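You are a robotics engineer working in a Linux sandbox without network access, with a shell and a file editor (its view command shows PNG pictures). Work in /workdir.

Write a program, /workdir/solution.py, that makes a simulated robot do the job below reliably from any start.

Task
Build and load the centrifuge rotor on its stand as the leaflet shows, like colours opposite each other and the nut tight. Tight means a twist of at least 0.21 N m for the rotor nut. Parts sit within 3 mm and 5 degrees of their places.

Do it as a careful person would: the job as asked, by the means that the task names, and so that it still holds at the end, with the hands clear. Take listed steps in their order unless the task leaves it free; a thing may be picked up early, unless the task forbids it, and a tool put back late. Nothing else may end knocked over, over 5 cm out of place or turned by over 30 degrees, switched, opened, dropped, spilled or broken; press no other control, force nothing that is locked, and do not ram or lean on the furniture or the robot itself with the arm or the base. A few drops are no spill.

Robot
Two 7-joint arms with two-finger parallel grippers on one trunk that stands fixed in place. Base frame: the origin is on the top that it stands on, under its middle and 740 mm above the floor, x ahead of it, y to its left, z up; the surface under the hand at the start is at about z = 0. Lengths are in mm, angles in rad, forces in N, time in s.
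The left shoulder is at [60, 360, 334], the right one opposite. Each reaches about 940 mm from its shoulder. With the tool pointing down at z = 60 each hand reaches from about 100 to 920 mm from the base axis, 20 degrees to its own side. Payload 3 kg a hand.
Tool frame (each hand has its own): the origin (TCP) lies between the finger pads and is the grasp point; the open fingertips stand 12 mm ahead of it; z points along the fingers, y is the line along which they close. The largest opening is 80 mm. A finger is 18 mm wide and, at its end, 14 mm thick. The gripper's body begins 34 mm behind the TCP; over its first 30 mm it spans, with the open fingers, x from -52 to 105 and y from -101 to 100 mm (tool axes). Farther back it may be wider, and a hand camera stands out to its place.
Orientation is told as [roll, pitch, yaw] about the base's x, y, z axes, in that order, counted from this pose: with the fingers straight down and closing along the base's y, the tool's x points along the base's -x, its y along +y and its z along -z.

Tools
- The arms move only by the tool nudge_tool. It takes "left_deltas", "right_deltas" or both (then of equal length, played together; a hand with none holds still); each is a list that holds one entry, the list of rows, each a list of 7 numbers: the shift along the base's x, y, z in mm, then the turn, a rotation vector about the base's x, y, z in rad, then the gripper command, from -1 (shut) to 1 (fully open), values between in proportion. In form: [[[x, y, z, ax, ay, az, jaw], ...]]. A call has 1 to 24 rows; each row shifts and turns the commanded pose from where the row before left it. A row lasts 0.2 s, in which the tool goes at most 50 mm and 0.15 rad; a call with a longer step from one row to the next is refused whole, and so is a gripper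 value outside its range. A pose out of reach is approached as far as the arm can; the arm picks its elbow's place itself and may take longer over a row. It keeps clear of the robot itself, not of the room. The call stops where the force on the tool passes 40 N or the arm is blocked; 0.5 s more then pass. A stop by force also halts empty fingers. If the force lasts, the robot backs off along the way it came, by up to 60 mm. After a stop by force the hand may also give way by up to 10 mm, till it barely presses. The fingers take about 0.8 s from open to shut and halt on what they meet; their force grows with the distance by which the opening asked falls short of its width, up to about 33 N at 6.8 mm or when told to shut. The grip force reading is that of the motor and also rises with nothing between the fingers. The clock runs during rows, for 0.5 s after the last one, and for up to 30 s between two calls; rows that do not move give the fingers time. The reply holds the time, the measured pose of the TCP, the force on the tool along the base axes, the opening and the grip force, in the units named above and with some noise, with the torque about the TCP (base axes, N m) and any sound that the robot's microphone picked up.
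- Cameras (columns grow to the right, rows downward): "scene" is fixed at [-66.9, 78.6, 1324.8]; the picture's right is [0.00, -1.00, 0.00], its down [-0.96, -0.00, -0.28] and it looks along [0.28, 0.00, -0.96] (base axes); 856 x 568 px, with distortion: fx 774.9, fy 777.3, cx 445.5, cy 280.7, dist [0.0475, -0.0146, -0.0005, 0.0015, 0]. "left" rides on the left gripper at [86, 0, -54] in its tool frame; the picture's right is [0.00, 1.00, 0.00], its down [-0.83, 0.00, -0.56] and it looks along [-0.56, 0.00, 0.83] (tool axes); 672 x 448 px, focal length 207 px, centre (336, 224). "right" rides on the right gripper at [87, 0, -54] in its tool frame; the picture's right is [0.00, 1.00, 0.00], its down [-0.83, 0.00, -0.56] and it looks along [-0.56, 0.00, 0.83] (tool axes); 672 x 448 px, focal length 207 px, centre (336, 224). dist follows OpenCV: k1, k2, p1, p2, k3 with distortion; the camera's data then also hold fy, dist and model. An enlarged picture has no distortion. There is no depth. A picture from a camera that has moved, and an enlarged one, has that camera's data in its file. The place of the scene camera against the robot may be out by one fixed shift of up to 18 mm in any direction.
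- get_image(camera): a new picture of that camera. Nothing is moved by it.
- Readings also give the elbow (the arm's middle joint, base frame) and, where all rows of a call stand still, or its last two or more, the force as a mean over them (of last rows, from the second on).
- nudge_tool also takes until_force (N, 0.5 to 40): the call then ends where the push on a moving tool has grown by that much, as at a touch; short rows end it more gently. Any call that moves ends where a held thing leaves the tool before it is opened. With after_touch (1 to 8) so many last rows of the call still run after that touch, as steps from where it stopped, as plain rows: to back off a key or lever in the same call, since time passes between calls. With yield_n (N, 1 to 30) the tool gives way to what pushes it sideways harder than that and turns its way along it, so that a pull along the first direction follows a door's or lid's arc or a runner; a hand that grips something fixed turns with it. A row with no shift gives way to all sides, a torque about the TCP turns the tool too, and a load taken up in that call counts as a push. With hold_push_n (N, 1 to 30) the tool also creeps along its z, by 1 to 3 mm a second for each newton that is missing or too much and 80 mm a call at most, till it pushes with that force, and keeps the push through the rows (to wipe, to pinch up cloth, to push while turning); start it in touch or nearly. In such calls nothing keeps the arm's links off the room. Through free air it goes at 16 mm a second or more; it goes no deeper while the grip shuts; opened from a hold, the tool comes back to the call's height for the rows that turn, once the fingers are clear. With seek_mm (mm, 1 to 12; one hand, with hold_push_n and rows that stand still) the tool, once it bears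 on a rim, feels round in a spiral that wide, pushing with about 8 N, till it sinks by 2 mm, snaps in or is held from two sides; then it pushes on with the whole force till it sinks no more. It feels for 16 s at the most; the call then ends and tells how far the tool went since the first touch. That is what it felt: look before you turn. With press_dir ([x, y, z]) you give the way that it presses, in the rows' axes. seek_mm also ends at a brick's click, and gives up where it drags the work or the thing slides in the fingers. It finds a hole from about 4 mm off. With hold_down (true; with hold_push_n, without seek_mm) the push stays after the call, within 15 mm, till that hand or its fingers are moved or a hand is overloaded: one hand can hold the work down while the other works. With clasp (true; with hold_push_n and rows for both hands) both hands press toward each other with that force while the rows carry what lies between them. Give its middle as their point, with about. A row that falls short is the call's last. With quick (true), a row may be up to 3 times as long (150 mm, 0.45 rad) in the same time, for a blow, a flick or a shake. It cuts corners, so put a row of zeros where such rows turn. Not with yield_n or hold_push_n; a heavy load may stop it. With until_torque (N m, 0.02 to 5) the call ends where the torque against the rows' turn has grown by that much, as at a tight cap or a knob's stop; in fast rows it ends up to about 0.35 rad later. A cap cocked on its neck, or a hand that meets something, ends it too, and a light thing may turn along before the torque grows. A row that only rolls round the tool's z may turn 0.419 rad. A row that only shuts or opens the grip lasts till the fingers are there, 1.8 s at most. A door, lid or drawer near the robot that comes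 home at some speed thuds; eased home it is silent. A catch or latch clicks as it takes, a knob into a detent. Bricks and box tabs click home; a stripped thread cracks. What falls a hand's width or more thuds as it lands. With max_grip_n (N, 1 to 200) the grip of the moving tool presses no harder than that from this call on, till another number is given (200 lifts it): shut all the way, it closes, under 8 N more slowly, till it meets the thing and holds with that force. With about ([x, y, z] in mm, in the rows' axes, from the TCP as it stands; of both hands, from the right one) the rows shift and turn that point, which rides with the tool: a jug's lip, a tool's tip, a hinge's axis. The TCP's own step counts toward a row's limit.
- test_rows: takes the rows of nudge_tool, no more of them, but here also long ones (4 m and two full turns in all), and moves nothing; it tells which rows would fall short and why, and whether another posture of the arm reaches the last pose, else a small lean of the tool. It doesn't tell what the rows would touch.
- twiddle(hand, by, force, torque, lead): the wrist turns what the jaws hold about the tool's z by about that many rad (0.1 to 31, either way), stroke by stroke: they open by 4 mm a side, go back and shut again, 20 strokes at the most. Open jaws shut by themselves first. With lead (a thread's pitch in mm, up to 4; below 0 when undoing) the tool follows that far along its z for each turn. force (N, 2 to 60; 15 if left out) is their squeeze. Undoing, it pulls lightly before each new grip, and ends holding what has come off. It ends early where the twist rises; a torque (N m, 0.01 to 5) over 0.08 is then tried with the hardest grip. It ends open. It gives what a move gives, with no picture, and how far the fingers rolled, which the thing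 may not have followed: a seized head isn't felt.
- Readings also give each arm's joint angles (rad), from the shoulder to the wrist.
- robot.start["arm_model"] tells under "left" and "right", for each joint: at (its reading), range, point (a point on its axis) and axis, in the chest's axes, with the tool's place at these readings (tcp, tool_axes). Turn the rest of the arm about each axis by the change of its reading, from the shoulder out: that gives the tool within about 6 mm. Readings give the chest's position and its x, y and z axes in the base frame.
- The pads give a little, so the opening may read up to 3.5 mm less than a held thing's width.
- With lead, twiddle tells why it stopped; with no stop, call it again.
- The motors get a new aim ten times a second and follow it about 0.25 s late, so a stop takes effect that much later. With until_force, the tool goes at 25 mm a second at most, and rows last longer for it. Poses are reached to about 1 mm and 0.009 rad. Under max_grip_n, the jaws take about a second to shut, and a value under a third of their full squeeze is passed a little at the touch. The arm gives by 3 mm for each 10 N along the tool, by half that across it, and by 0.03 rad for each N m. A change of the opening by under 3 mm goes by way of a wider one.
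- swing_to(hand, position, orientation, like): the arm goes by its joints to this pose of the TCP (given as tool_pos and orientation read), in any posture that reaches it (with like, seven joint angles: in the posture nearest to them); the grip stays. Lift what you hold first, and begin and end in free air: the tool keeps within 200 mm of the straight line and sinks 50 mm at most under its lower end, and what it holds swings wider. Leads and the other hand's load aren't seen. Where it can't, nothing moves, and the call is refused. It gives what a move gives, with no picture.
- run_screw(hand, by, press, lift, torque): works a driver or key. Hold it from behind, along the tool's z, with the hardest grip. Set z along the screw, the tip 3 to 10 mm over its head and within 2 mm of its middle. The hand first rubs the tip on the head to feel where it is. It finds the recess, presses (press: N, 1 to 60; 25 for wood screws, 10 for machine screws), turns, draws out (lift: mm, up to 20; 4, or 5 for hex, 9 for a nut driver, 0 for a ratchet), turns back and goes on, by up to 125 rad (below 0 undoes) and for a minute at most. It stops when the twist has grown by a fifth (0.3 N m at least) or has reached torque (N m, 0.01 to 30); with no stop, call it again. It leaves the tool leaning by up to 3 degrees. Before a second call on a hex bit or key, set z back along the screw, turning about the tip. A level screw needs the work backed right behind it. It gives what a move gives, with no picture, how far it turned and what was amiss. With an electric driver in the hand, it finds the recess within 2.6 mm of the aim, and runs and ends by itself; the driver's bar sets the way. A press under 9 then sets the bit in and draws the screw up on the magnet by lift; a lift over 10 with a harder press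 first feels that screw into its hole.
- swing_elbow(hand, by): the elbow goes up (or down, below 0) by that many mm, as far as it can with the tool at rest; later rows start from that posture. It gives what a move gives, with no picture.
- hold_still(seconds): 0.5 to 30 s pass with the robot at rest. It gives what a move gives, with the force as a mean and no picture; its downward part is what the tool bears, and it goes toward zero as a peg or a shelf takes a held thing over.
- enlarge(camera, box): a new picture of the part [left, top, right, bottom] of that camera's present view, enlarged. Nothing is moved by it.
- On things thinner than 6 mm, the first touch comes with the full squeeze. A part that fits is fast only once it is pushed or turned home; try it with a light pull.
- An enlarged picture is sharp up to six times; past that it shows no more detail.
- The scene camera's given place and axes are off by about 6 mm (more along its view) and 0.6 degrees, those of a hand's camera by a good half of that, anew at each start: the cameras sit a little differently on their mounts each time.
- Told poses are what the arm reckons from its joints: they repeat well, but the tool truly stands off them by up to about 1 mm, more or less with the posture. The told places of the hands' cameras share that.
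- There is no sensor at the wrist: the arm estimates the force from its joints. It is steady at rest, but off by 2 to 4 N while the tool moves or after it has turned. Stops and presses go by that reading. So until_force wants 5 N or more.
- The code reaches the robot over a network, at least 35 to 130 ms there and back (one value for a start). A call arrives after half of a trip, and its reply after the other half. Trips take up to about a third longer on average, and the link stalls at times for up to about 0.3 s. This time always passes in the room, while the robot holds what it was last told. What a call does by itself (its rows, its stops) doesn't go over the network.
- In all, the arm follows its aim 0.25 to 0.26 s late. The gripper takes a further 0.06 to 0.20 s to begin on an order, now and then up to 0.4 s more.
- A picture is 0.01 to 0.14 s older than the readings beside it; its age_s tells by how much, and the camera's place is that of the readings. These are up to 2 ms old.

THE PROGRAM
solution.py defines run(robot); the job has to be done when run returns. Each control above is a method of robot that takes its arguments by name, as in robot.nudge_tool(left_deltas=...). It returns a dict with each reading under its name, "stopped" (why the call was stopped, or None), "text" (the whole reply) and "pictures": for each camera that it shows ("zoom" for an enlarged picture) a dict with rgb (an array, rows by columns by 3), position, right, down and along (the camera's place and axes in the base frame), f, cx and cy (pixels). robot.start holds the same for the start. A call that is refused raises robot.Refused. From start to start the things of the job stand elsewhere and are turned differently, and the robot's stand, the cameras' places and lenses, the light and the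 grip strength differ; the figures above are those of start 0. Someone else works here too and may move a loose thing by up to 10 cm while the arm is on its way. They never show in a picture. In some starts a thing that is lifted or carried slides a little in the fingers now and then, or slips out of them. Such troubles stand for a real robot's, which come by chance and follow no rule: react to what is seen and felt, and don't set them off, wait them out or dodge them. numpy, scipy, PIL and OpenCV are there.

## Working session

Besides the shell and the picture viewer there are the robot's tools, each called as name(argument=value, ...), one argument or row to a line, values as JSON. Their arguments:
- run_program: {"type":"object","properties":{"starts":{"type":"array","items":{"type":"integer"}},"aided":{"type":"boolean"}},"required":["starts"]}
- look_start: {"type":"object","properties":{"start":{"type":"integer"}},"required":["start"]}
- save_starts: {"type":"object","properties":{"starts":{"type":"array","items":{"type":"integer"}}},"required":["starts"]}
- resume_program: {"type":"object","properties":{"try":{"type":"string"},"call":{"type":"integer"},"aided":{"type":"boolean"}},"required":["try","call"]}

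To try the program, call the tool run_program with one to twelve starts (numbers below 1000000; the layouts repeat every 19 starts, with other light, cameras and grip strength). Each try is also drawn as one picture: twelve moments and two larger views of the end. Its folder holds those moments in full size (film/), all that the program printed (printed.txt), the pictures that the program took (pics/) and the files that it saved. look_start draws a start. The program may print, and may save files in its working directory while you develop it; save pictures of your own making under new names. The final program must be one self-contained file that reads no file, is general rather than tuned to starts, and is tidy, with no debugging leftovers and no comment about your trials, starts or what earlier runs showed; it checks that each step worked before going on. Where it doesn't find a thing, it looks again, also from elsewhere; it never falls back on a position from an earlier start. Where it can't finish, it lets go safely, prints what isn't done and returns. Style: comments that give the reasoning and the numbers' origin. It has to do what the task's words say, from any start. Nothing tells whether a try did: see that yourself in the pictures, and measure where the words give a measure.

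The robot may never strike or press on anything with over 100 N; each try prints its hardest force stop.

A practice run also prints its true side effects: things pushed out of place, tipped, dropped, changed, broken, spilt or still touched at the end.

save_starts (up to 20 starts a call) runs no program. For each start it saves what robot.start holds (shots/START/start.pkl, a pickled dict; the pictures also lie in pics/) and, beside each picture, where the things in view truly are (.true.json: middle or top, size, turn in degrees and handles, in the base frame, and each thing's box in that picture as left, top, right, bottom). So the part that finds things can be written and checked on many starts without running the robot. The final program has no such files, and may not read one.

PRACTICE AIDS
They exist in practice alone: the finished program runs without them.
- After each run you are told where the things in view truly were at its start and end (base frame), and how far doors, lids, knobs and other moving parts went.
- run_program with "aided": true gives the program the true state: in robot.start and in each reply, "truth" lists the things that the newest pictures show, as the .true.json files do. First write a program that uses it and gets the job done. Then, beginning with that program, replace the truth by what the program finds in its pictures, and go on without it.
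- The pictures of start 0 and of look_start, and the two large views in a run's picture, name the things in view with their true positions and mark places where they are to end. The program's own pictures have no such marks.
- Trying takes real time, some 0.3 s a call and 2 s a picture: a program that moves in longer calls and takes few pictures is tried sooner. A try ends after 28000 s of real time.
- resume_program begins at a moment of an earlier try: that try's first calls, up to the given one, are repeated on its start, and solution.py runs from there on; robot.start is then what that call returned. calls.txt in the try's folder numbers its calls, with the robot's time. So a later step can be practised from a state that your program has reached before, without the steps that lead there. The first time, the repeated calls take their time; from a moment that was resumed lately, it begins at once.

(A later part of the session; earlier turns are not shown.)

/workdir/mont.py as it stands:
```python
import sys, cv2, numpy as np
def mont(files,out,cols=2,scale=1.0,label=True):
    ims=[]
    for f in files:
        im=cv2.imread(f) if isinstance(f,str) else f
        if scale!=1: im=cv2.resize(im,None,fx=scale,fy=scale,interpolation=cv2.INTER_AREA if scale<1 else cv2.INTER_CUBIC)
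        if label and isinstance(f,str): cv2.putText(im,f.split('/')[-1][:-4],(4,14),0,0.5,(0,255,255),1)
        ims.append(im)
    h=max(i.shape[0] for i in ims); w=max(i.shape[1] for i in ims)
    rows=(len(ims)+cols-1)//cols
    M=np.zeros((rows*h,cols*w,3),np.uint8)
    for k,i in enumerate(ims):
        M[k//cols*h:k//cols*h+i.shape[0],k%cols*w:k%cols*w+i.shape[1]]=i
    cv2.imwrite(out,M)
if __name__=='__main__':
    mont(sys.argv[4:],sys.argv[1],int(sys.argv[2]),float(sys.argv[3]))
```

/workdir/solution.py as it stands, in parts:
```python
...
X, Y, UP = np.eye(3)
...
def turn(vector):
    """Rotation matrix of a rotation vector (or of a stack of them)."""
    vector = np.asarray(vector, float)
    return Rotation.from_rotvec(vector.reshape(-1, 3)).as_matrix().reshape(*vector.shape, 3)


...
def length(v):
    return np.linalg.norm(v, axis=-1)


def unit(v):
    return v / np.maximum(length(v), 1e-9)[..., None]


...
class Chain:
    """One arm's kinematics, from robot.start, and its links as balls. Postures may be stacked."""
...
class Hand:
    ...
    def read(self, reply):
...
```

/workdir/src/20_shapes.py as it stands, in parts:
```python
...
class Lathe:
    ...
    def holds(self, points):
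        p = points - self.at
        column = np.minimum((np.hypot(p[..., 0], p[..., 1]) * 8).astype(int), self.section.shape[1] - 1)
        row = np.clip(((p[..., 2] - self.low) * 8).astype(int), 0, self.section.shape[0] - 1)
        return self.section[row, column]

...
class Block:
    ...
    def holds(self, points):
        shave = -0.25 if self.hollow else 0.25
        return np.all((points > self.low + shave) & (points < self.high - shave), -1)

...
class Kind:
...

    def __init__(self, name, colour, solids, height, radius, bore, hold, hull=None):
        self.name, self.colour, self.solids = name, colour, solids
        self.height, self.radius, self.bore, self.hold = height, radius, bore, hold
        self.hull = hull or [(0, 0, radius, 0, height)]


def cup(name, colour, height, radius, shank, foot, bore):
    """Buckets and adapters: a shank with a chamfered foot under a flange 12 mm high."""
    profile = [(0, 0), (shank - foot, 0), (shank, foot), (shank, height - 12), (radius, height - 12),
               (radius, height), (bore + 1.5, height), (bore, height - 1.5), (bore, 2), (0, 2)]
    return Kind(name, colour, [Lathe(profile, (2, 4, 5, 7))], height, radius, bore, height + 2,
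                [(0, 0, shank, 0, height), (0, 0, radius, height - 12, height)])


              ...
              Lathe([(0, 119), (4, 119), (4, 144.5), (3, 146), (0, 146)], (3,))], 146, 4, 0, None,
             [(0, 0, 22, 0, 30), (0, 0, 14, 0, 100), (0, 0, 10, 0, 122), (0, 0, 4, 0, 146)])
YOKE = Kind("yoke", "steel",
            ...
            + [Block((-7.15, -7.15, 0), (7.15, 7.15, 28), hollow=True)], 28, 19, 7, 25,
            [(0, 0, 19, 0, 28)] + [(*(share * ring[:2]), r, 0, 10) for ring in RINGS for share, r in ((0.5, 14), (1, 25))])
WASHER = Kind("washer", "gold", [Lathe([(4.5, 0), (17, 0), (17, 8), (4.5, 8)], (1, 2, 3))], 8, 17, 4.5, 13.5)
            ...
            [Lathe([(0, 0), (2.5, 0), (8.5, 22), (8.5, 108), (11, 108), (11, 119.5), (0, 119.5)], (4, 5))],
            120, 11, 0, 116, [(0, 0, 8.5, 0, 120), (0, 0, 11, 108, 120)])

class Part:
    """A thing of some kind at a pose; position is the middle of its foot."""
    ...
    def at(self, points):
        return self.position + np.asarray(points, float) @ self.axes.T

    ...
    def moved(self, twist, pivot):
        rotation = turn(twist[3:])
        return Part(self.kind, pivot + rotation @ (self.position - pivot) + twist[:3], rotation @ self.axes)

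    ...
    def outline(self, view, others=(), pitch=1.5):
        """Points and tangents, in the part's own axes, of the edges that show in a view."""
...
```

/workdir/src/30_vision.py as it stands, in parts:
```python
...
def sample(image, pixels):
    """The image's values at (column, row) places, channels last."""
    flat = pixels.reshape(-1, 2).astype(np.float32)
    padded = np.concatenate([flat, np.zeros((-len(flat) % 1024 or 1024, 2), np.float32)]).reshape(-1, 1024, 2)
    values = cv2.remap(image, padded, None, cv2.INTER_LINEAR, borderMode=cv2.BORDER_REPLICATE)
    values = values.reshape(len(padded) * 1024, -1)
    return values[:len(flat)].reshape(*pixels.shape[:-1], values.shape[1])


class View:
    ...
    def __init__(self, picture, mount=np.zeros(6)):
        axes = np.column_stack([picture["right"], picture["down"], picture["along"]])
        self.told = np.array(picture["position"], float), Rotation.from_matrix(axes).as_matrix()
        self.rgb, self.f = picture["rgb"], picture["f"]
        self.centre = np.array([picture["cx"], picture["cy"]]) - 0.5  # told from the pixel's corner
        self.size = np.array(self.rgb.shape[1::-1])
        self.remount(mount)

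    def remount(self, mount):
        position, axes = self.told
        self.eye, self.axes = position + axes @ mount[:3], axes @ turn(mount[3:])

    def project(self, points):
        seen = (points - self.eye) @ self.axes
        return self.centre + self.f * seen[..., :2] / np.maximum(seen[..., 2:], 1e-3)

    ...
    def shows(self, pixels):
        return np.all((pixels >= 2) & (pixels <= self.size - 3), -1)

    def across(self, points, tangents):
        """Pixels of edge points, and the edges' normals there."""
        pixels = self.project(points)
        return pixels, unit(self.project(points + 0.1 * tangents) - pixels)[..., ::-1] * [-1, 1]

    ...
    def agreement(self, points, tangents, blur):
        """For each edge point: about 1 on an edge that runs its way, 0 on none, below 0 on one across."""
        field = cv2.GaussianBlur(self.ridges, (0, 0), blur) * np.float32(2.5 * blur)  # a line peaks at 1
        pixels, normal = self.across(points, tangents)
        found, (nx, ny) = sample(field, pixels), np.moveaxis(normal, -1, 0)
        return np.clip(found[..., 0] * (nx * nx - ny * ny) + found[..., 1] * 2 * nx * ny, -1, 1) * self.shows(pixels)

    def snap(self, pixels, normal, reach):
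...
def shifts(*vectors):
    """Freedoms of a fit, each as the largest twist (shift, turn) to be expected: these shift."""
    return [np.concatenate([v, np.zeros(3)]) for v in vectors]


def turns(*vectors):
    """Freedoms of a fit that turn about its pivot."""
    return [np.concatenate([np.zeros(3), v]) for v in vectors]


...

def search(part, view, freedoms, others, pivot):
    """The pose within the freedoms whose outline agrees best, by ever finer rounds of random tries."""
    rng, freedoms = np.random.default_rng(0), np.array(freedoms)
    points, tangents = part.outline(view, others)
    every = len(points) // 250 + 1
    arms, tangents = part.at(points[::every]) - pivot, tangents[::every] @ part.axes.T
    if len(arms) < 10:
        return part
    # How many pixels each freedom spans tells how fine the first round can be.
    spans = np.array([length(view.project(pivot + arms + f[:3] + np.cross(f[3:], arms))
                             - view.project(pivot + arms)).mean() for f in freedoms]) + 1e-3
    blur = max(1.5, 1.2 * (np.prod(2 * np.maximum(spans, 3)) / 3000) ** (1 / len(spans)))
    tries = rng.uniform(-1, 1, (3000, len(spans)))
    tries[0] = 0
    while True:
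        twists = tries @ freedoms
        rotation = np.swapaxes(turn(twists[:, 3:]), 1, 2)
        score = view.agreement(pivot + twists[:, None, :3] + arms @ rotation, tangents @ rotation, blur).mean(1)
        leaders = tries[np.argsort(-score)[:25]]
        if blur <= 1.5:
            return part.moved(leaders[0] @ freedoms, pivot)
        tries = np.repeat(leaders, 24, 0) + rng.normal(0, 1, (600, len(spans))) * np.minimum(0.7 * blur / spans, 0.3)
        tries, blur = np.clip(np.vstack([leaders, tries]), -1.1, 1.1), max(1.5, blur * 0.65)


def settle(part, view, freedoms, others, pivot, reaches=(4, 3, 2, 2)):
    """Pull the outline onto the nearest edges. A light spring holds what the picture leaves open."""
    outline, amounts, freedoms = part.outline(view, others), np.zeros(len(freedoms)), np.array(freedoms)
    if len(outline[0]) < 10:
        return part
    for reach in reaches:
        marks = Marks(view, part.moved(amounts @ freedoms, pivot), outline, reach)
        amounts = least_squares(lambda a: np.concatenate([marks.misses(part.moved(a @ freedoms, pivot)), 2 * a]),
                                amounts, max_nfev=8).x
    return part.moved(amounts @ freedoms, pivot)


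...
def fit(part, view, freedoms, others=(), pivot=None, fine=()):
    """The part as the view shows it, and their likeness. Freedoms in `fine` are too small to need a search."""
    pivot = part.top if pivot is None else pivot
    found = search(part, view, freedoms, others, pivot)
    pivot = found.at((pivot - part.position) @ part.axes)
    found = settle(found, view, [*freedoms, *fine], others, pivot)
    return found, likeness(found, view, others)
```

View /workdir/v/a.png

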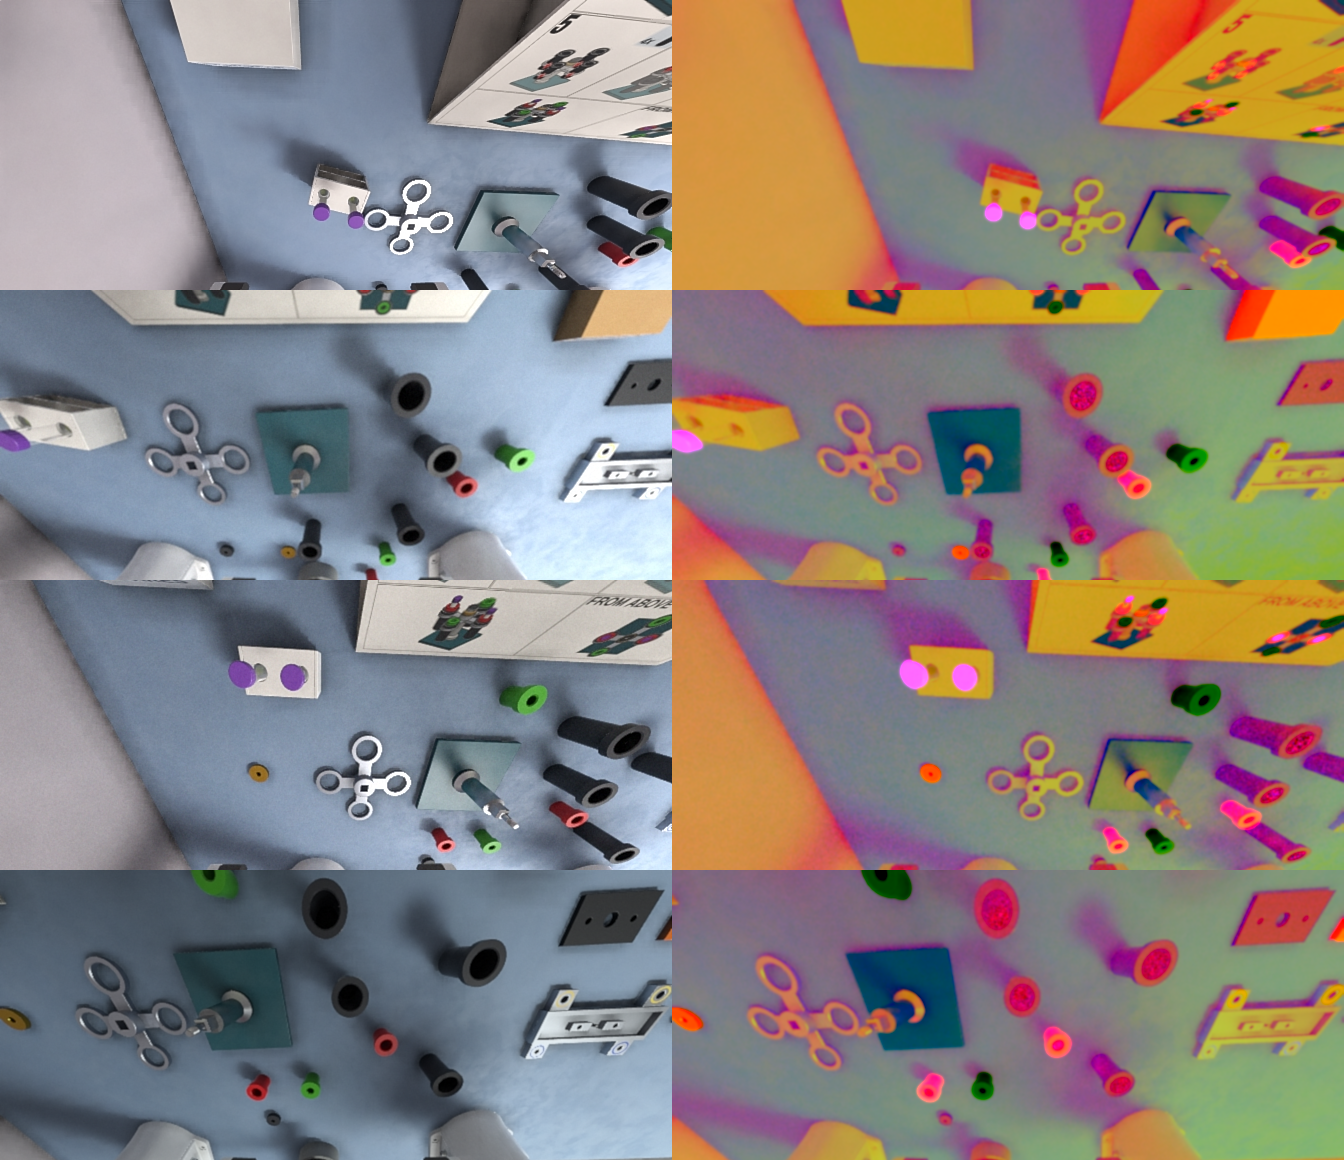

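```bash
cd /workdir; cat > src/45_survey.py <<'E'

# ------------------------------------------------------------------------------------------------
# Survey: finding things in wide pictures of the hand cameras
# ------------------------------------------------------------------------------------------------

CELL = 3.0
GROUND = np.stack(np.meshgrid(np.arange(-80, 800, CELL), np.arange(-720, 780, CELL), [0.0], indexing="ij"), -1)[:, :, 0]

# Colours as ranges of log(red / green), log(blue / green) and log brightness, each less that of
# the blue-grey mat, which takes out a camera's cast and exposure. Neutral grey is (0.13, -0.12).
COLOURS = {
    "mat": [((-0.1, 0.08), (-0.08, 0.1), (-1.0, 1.0))],
    "grey": [((0.065, 0.25), (-0.25, -0.03), (-0.45, 2.0))],
    "black": [((0.065, 0.25), (-0.25, 0.1), (-3.0, -0.3)), ((-0.1, 0.25), (-0.25, 0.15), (-3.0, -0.85))],
    "teal": [((-0.6, -0.1), (-0.2, 0.1), (-2.0, 1.0))],
    "gold": [((0.15, 0.65), (-2.0, -0.5), (-2.0, 1.0))],
    "red": [((0.45, 3.0), (-0.3, 0.2), (-3.0, 1.0))],
    "green": [((-2.0, -0.12), (-3.0, -0.45), (-3.0, 1.0))],
    "purple": [((0.3, 1.0), (0.3, 1.0), (-2.0, 1.0))],
}


class Overview(View):
    """A wide picture, with the robot's own parts masked and the rest sorted by colour."""

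    def __init__(self, picture, mount, robot_balls):
        super().__init__(picture, mount)
        self.clear[280:] = 0  # the camera's own fingers begin at this row
        for *centre, radius in robot_balls:
            if (centre - self.eye) @ self.axes[:, 2] > radius:
                rim = self.project(centre + radius * unit(np.array(list(itertools.product((-1.0, -0.3, 0.3, 1.0), repeat=3)))))
                cv2.fillConvexPoly(self.clear, cv2.convexHull(np.clip(rim, -5000, 5000).astype(np.int32)), 0)
        tone = np.log(cv2.GaussianBlur(self.rgb.astype(np.float32), (0, 0), 0.8) + 10)
        hue = np.dstack([tone[..., 0] - tone[..., 1], tone[..., 2] - tone[..., 1], tone.mean(-1)])
        # The mat is the bluest thing that covers much of the ground.
        pixels = self.project(GROUND[::3, ::3].reshape(-1, 3))
        ground = sample(hue, pixels[self.shows(pixels)])
        self.hue = hue - np.median(ground[np.abs(ground[:, 1] - np.percentile(ground[:, 1], 80)) < 0.04], 0)

    @functools.lru_cache(maxsize=16)
    def coloured(self, colour):
        """Two channels: where the colour is seen, and where anything is."""
        inside = np.any([np.all((self.hue > low) & (self.hue < high), -1)
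                         for low, high in (np.transpose(box) for box in COLOURS[colour])], 0)
        return np.dstack([inside * self.clear, self.clear]).astype(np.float32)


def from_above(views, colour, height):
    """For each ground cell, raised to a height: how many views show the colour there, and how many see it."""
    return np.stack([sample(view.coloured(colour), view.project(GROUND + height * UP)) for view in views])


def peaks(score, least, apart, most):
    """Indices of the best places of a map, `apart` mm from each other."""
    score, found = score.copy(), []
    while len(found) < most and score.max() > least:
        found.append(np.unravel_index(score.argmax(), score.shape))
        score[length(GROUND - GROUND[found[-1]]) < apart] = -1
    return found


def spot(kind, views, most):
    """Upright parts of a kind, as (likeness, Part), the likeliest first.

    Colour proposes: at each height, the part's section should have it and a border round it not.
    The outline, drawn into every view, then decides.
    """
    reach = max(length(np.array([x, y])) + r for x, y, r, _, _ in kind.hull) + 12
    ticks = CELL * np.arange(-int(reach / CELL), int(reach / CELL) + 1)
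    patch = np.stack(np.meshgrid(ticks, ticks, [0.0], indexing="ij"), -1)[:, :, 0]
    yaws = np.arange(0, np.pi / 2, 0.13) if kind.square else [0.0]
    scores = np.zeros((len(yaws), *GROUND.shape[:2]))
    for z in kind.levels:
        shown, seen = from_above(views, kind.colour, z + kind.rest).sum(0).transpose(2, 0, 1)
        for score, yaw in zip(scores, yaws):
            section = Part(kind, np.zeros(3), turn(yaw * UP)).holds(patch + (z - 2) * UP)
            section = section if kind.square else ndimage.binary_fill_holes(section)
            border = ndimage.binary_dilation(section, iterations=3) & ~ndimage.binary_dilation(section)
            for mask, sign in ((section, 1), (border, -1)):
                kernel = (mask / mask.sum()).astype(np.float32)
                score += sign * cv2.filter2D(shown, -1, kernel) / (cv2.filter2D(seen, -1, kernel) + 0.2) / len(kind.levels)
    found = []
    for cell in peaks(scores.max(0), 0.15, reach, most):
        part = Part(kind, GROUND[cell] + kind.rest * UP, turn(yaws[scores[:, cell[0], cell[1]].argmax()] * UP))
        freedoms = shifts(9 * X, 9 * Y) + (turns(0.1 * UP) if kind.square else [])
        part, like = search(part, views, freedoms, (), part.top)
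        found.append((like, part, scores.max(0)[cell]))
    return sorted(found, key=lambda pair: -pair[0])
E
python3 - <<'E'
import re
p='/workdir/src/30_vision.py'; s=open(p).read()
s=s.replace('''    values = cv2.remap(image, padded, None, cv2.INTER_LINEAR, borderMode=cv2.BORDER_REPLICATE)
''','''    values = cv2.remap(image, np.clip(padded, -9, 9999), None, cv2.INTER_LINEAR)
''')
s=s.replace('''"""The image's values at (column, row) places, channels last."""''','''"""The image's values at (column, row) places, channels last; 0 outside it."""''')
s=s.replace('''        self.remount(mount)

''','''        self.clear = np.pad(np.ones(self.size[::-1] - 6, np.uint8), 3)  # pixels that can be used
        self.fields = {}
        self.remount(mount)

''',1)
s=s.replace('''        return np.all((pixels >= 2) & (pixels <= self.size - 3), -1)''','''        return sample(self.clear, pixels)[..., 0] > 0''')
s=s.replace('''        field = cv2.GaussianBlur(self.ridges, (0, 0), blur) * np.float32(2.5 * blur)  # a line peaks at 1
        pixels, normal = self.across(points, tangents)
        found, (nx, ny) = sample(field, pixels), np.moveaxis(normal, -1, 0)
        return np.clip(found[..., 0] * (nx * nx - ny * ny) + found[..., 1] * 2 * nx * ny, -1, 1) * self.shows(pixels)
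''','''        if blur not in self.fields:  # scaled so that a line peaks at 1
            self.fields[blur] = cv2.GaussianBlur(self.ridges * self.clear[..., None], (0, 0), blur) * np.float32(2.5 * blur)
        pixels, normal = self.across(points, tangents)
        found, (nx, ny) = sample(self.fields[blur], pixels), np.moveaxis(normal, -1, 0)
        return np.clip(found[..., 0] * (nx * nx - ny * ny) + found[..., 1] * 2 * nx * ny, -1, 1)
''')
a=s.index('def search('); b=s.index('def settle(')
s=s[:a]+'''def search(part, views, freedoms, others, pivot):
    """The pose within the freedoms whose outline agrees best with the views, and how well.

    Rounds of random tries close in on it, while the edges are blurred less and less.
    """
    rng, freedoms, drawn = np.random.default_rng(0), np.array(freedoms), []
    for view in views:
        points, tangents = part.outline(view, others)
        every = len(points) * len(views) // 400 + 1
        if len(points) >= 25:
            drawn.append((view, part.at(points[::every]) - pivot, tangents[::every] @ part.axes.T))
    if not drawn:
        return part, 0.0
    # How many pixels each freedom spans tells how many tries it takes, and how fine they can be.
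    spans = np.mean([[length(view.project(pivot + arms + f[:3] + np.cross(f[3:], arms)) - view.project(pivot + arms)).mean()
                      for f in freedoms] for view, arms, _ in drawn], 0) + 1e-3
    volume = np.prod(2 * np.maximum(spans, 2))
    tries = rng.uniform(-1, 1, (int(np.clip(volume, 100, 2500)), len(spans)))
    tries[0] = 0
    blur = max(2.0, round(1.2 * (volume / len(tries)) ** (1 / len(spans))))
    while True:
        twists = tries @ freedoms
        rotation = np.swapaxes(turn(twists[:, 3:]), 1, 2)
        score = np.hstack([view.agreement(pivot + twists[:, None, :3] + arms @ rotation, tangents @ rotation, blur)
                           for view, arms, tangents in drawn]).mean(1)
        leaders = tries[np.argsort(-score)[:3 * 2 ** min(len(spans) - 1, 3)]]
        if blur <= 1.5:
            return part.moved(leaders[0] @ freedoms, pivot), float(score.max())
        tries = np.repeat(leaders, 24, 0)
        tries += rng.normal(0, 1, tries.shape) * np.minimum(0.7 * blur / spans, 0.3)
        tries, blur = np.clip(np.vstack([leaders, tries]), -1.1, 1.1), max(1.5, blur * 0.65)


'''+s[b:]
s=s.replace("    found = search(part, view, freedoms, others, pivot)\n","    found, _ = search(part, [view], freedoms, others, pivot)\n")
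open(p,'w').write(s)
p='/workdir/src/20_shapes.py'; s=open(p).read()
s=s.replace('''    def __init__(self, name, colour, solids, height, radius, bore, hold, hull=None):
        self.name, self.colour, self.solids = name, colour, solids
''','''    def __init__(self, name, colour, solids, height, radius, bore, hold, hull=None, levels=None, square=False, rest=0):
        self.name, self.colour, self.solids = name, colour, solids
        self.levels, self.square, self.rest = levels or [height], square, rest
''')
s=s.replace('''[(0, 0, shank, 0, height), (0, 0, radius, height - 12, height)])''','''[(0, 0, shank, 0, height), (0, 0, radius, height - 12, height)], [6, height / 2, height])''')
s=s.replace('''(0, 0, 4, 0, 146)])''','''(0, 0, 4, 0, 146)], [11], True)''')
s=s.replace('''((0.5, 14), (1, 25))])''','''((0.5, 14), (1, 25))],
            [10], True)''').replace('"steel"','"grey"')
s=s.replace('''(0, 0, 11, 108, 120)])''','''(0, 0, 11, 108, 120)], [115], rest=4)''')
open(p,'w').write(s)
E
cat > dev/load.py <<'E'
import sys,pickle; sys.path.insert(0,'/workdir')
import importlib, numpy as np, cv2
from mont import mont
def load(s,S):
    D=pickle.load(open(f'/workdir/data/s{s}.pkl','rb'))
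    ch={n:S.Chain(D['start'],n) for n in('left','right')}
    views=[]
    for n,p,q,o in D['wide']:
        a,b=ch[n],ch['left' if n=='right' else 'right']
        balls=np.vstack([np.c_[a.balls(q),a.radius][a.link<=5],np.c_[b.balls(o),b.radius]])
        v=S.Overview(p,D['mount_'+n],balls); v.name,v.q,v.o=n,q,o; views.append(v)
    return D,views
E
cat > dev/t_spot.py <<'E'
import sys,time; sys.path.insert(0,'/workdir/dev')
from load import *
import solution as S
N={S.WASHER:'clamp washer',S.NUT:'rotor nut',S.BUCKET:'rotor bucket',S.RED:'tube adapter',S.GREEN:'tube adapter',S.TUBE:'purple-capped tube',S.YOKE:'rotor yoke'}
for s in map(int,sys.argv[1:]):
    D,views=load(s,S); t0=time.time(); line=[]
    for k,n in N.items():
        T=np.array([t['centre'][:2] for t in D['truth'].values() if t['name']==n])
        f=S.spot(k,views,12 if k.colour=='black' else 6)
        err=[S.length(T-p.position[:2]).min() for l,p,c in f]
        good=[(l,c,e) for (l,p,c),e in zip(f,err) if e<10]; bad=[(l,c,p.position[:2].round()) for (l,p,c),e in zip(f,err) if e>=10]
        line.append('%s %d %.2f/%.2f/%.0f'%(k.name[:3],len(good),*(np.min(good,0)[:2] if good else (0,0)),max([g[2] for g in good]+[0]))+(' X%.2f/%.2f'%bad[0][:2] if bad else ''))
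    print(s,' | '.join(line),'%.1fs'%(time.time()-t0))
E
cat src/*.py > solution.py; python3 dev/t_spot.py $(seq 19 37)
```

```text
19 was 1 0.39/0.39/1 X0.22/0.16 | nut 1 0.69/0.66/1 X0.35/0.44 | buc 4 0.66/0.31/2 X0.20/0.19 | red 2 0.57/0.36/1 | gre 2 0.53/0.46/2 X0.09/0.19 | tub 2 0.27/0.60/2 | yok 1 0.57/0.26/1 X0.11/0.25 7.2s
20 was 1 0.57/0.71/1 X0.25/0.38 | nut 1 0.57/0.72/1 X0.36/0.42 | buc 4 0.60/0.31/1 X0.19/0.17 | red 1 0.53/0.43/0 | gre 2 0.43/0.47/1 X0.12/0.18 | tub 2 0.34/0.57/2 | yok 1 0.64/0.35/1 X0.11/0.30 7.3s
21 was 1 0.60/0.73/3 X0.26/0.21 | nut 1 0.57/0.67/2 X0.40/0.41 | buc 4 0.51/0.30/2 X0.11/0.20 | red 2 0.50/0.35/1 | gre 2 0.55/0.42/1 X0.09/0.16 | tub 2 0.10/0.61/2 | yok 1 0.60/0.29/2 X0.09/0.33 6.7s
22 was 1 0.65/0.68/1 X0.26/0.21 | nut 1 0.52/0.65/2 X0.29/0.38 | buc 4 0.52/0.31/2 X0.12/0.18 | red 2 0.49/0.36/2 | gre 2 0.46/0.47/2 X0.10/0.16 | tub 2 0.24/0.62/1 | yok 1 0.58/0.32/1 X0.08/0.29 6.4s
23 was 1 0.70/0.59/1 X0.08/0.17 | nut 1 0.63/0.70/1 X0.34/0.37 | buc 4 0.58/0.30/1 X0.14/0.19 | red 2 0.49/0.32/1 | gre 2 0.48/0.43/1 X0.10/0.16 | tub 2 0.27/0.58/1 | yok 1 0.60/0.32/0 X0.10/0.27 6.6s
24 was 1 0.70/0.57/1 X0.25/0.24 | nut 1 0.49/0.44/3 X0.28/0.36 | buc 4 0.64/0.31/2 X0.13/0.16 | red 2 0.51/0.38/1 | gre 2 0.52/0.42/1 X0.09/0.28 | tub 2 0.28/0.60/1 | yok 0 0.00/0.00/0 X0.11/0.32 6.2s
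25 was 1 0.70/0.60/2 X0.18/0.18 | nut 1 0.56/0.70/1 X0.30/0.42 | buc 4 0.57/0.32/2 X0.08/0.18 | red 2 0.55/0.39/1 | gre 2 0.50/0.41/1 X0.08/0.17 | tub 2 0.27/0.62/1 | yok 1 0.57/0.30/2 X0.07/0.26 6.4s
26 was 1 0.67/0.72/1 X0.25/0.26 | nut 1 0.52/0.61/2 X0.32/0.36 | buc 4 0.58/0.23/3 X0.22/0.16 | red 2 0.44/0.32/2 | gre 2 0.53/0.40/1 X0.08/0.18 | tub 2 0.26/0.59/1 | yok 1 0.61/0.28/1 X0.16/0.28 6.5s
27 was 1 0.65/0.49/1 X0.25/0.25 | nut 1 0.60/0.69/1 X0.26/0.37 | buc 4 0.51/0.35/1 X0.16/0.19 | red 2 0.42/0.34/1 | gre 2 0.45/0.40/1 X0.11/0.28 | tub 2 0.27/0.54/1 | yok 0 0.00/0.00/0 X0.20/0.33 6.3s
28 was 1 0.68/0.66/1 X0.15/0.16 | nut 1 0.48/0.52/0 X0.35/0.46 | buc 3 0.63/0.33/1 X0.18/0.16 | red 2 0.54/0.39/1 | gre 2 0.48/0.40/1 X0.08/0.20 | tub 2 0.24/0.61/1 | yok 1 0.58/0.28/1 X0.08/0.28 5.2s
29 was 1 0.63/0.58/1 X0.13/0.17 | nut 1 0.60/0.63/2 X0.20/0.46 | buc 4 0.61/0.30/2 X0.22/0.18 | red 2 0.60/0.35/1 | gre 2 0.53/0.40/1 X0.07/0.17 | tub 2 0.27/0.60/2 | yok 1 0.60/0.30/2 X0.09/0.30 4.8s
30 was 1 0.57/0.67/3 X0.30/0.32 | nut 1 0.54/0.57/3 X0.24/0.54 | buc 4 0.62/0.28/1 X0.12/0.17 | red 2 0.58/0.36/1 | gre 2 0.56/0.42/1 X0.10/0.19 | tub 2 0.26/0.59/2 | yok 1 0.64/0.33/1 X0.18/0.29 4.6s
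31 was 1 0.69/0.59/1 X0.25/0.20 | nut 1 0.47/0.63/2 X0.39/0.50 | buc 4 0.53/0.23/2 | red 2 0.51/0.38/2 | gre 2 0.51/0.42/1 X0.09/0.21 | tub 2 0.28/0.67/1 | yok 0 0.00/0.00/0 X0.14/0.32 4.8s
32 was 1 0.63/0.50/2 X0.27/0.21 | nut 1 0.49/0.50/3 X0.28/0.40 | buc 4 0.56/0.30/1 X0.09/0.19 | red 2 0.49/0.34/1 | gre 2 0.48/0.41/2 X0.08/0.20 | tub 2 0.20/0.64/2 | yok 1 0.53/0.29/2 X0.09/0.31 4.5s
33 was 1 0.62/0.68/1 X0.24/0.23 | nut 1 0.51/0.65/3 X0.39/0.51 | buc 4 0.55/0.26/1 X0.07/0.18 | red 2 0.45/0.35/1 X0.10/0.15 | gre 2 0.36/0.31/1 X0.09/0.30 | tub 2 0.27/0.63/2 | yok 1 0.59/0.31/1 X0.10/0.32 4.8s
34 was 1 0.52/0.73/3 X0.25/0.22 | nut 1 0.55/0.70/3 X0.41/0.53 | buc 4 0.62/0.23/2 X0.23/0.17 | red 2 0.60/0.35/1 | gre 2 0.47/0.42/2 X0.11/0.29 | tub 2 0.27/0.60/1 | yok 1 0.59/0.27/2 X0.12/0.30 5.4s
35 was 1 0.58/0.70/1 | nut 1 0.58/0.72/1 X0.33/0.36 | buc 4 0.55/0.32/2 X0.15/0.16 | red 2 0.42/0.25/1 X0.13/0.16 | gre 1 0.49/0.41/1 X0.14/0.18 | tub 2 0.27/0.58/2 | yok 1 0.54/0.27/1 X0.12/0.27 5.7s
36 was 1 0.61/0.56/1 X0.29/0.22 | nut 1 0.51/0.61/3 X0.28/0.40 | buc 4 0.46/0.27/2 X0.16/0.15 | red 2 0.53/0.34/1 | gre 2 0.51/0.42/2 X0.12/0.16 | tub 2 0.28/0.64/2 | yok 1 0.61/0.34/1 X0.10/0.36 7.1s
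37 was 1 0.61/0.64/3 X0.26/0.18 | nut 1 0.55/0.65/2 X0.36/0.39 | buc 4 0.61/0.32/1 X0.11/0.20 | red 2 0.53/0.39/1 X0.09/0.16 | gre 2 0.54/0.40/1 X0.09/0.20 | tub 2 0.22/0.64/1 | yok 1 0.59/0.30/1 X0.11/0.27 5.8s
```

```bash
cd /workdir; cat > dev/t_mask.py <<'E'
import sys,time; sys.path.insert(0,'/workdir/dev')
from load import *
import solution as S
ims=[]
for s,ks in ((24,(1,2)),(27,(2,6)),(28,(2,6))):
    D,views=load(s,S)
    for k in ks:
        v=views[k]; im=v.rgb[...,::-1].copy(); im[v.clear==0]=im[v.clear==0]//2+np.array([0,0,80],np.uint8); ims.append(im[:340])
mont(ims,'/workdir/v/a.png',2,1.0)
E
python3 dev/t_mask.py
```

```text
(no output)
```

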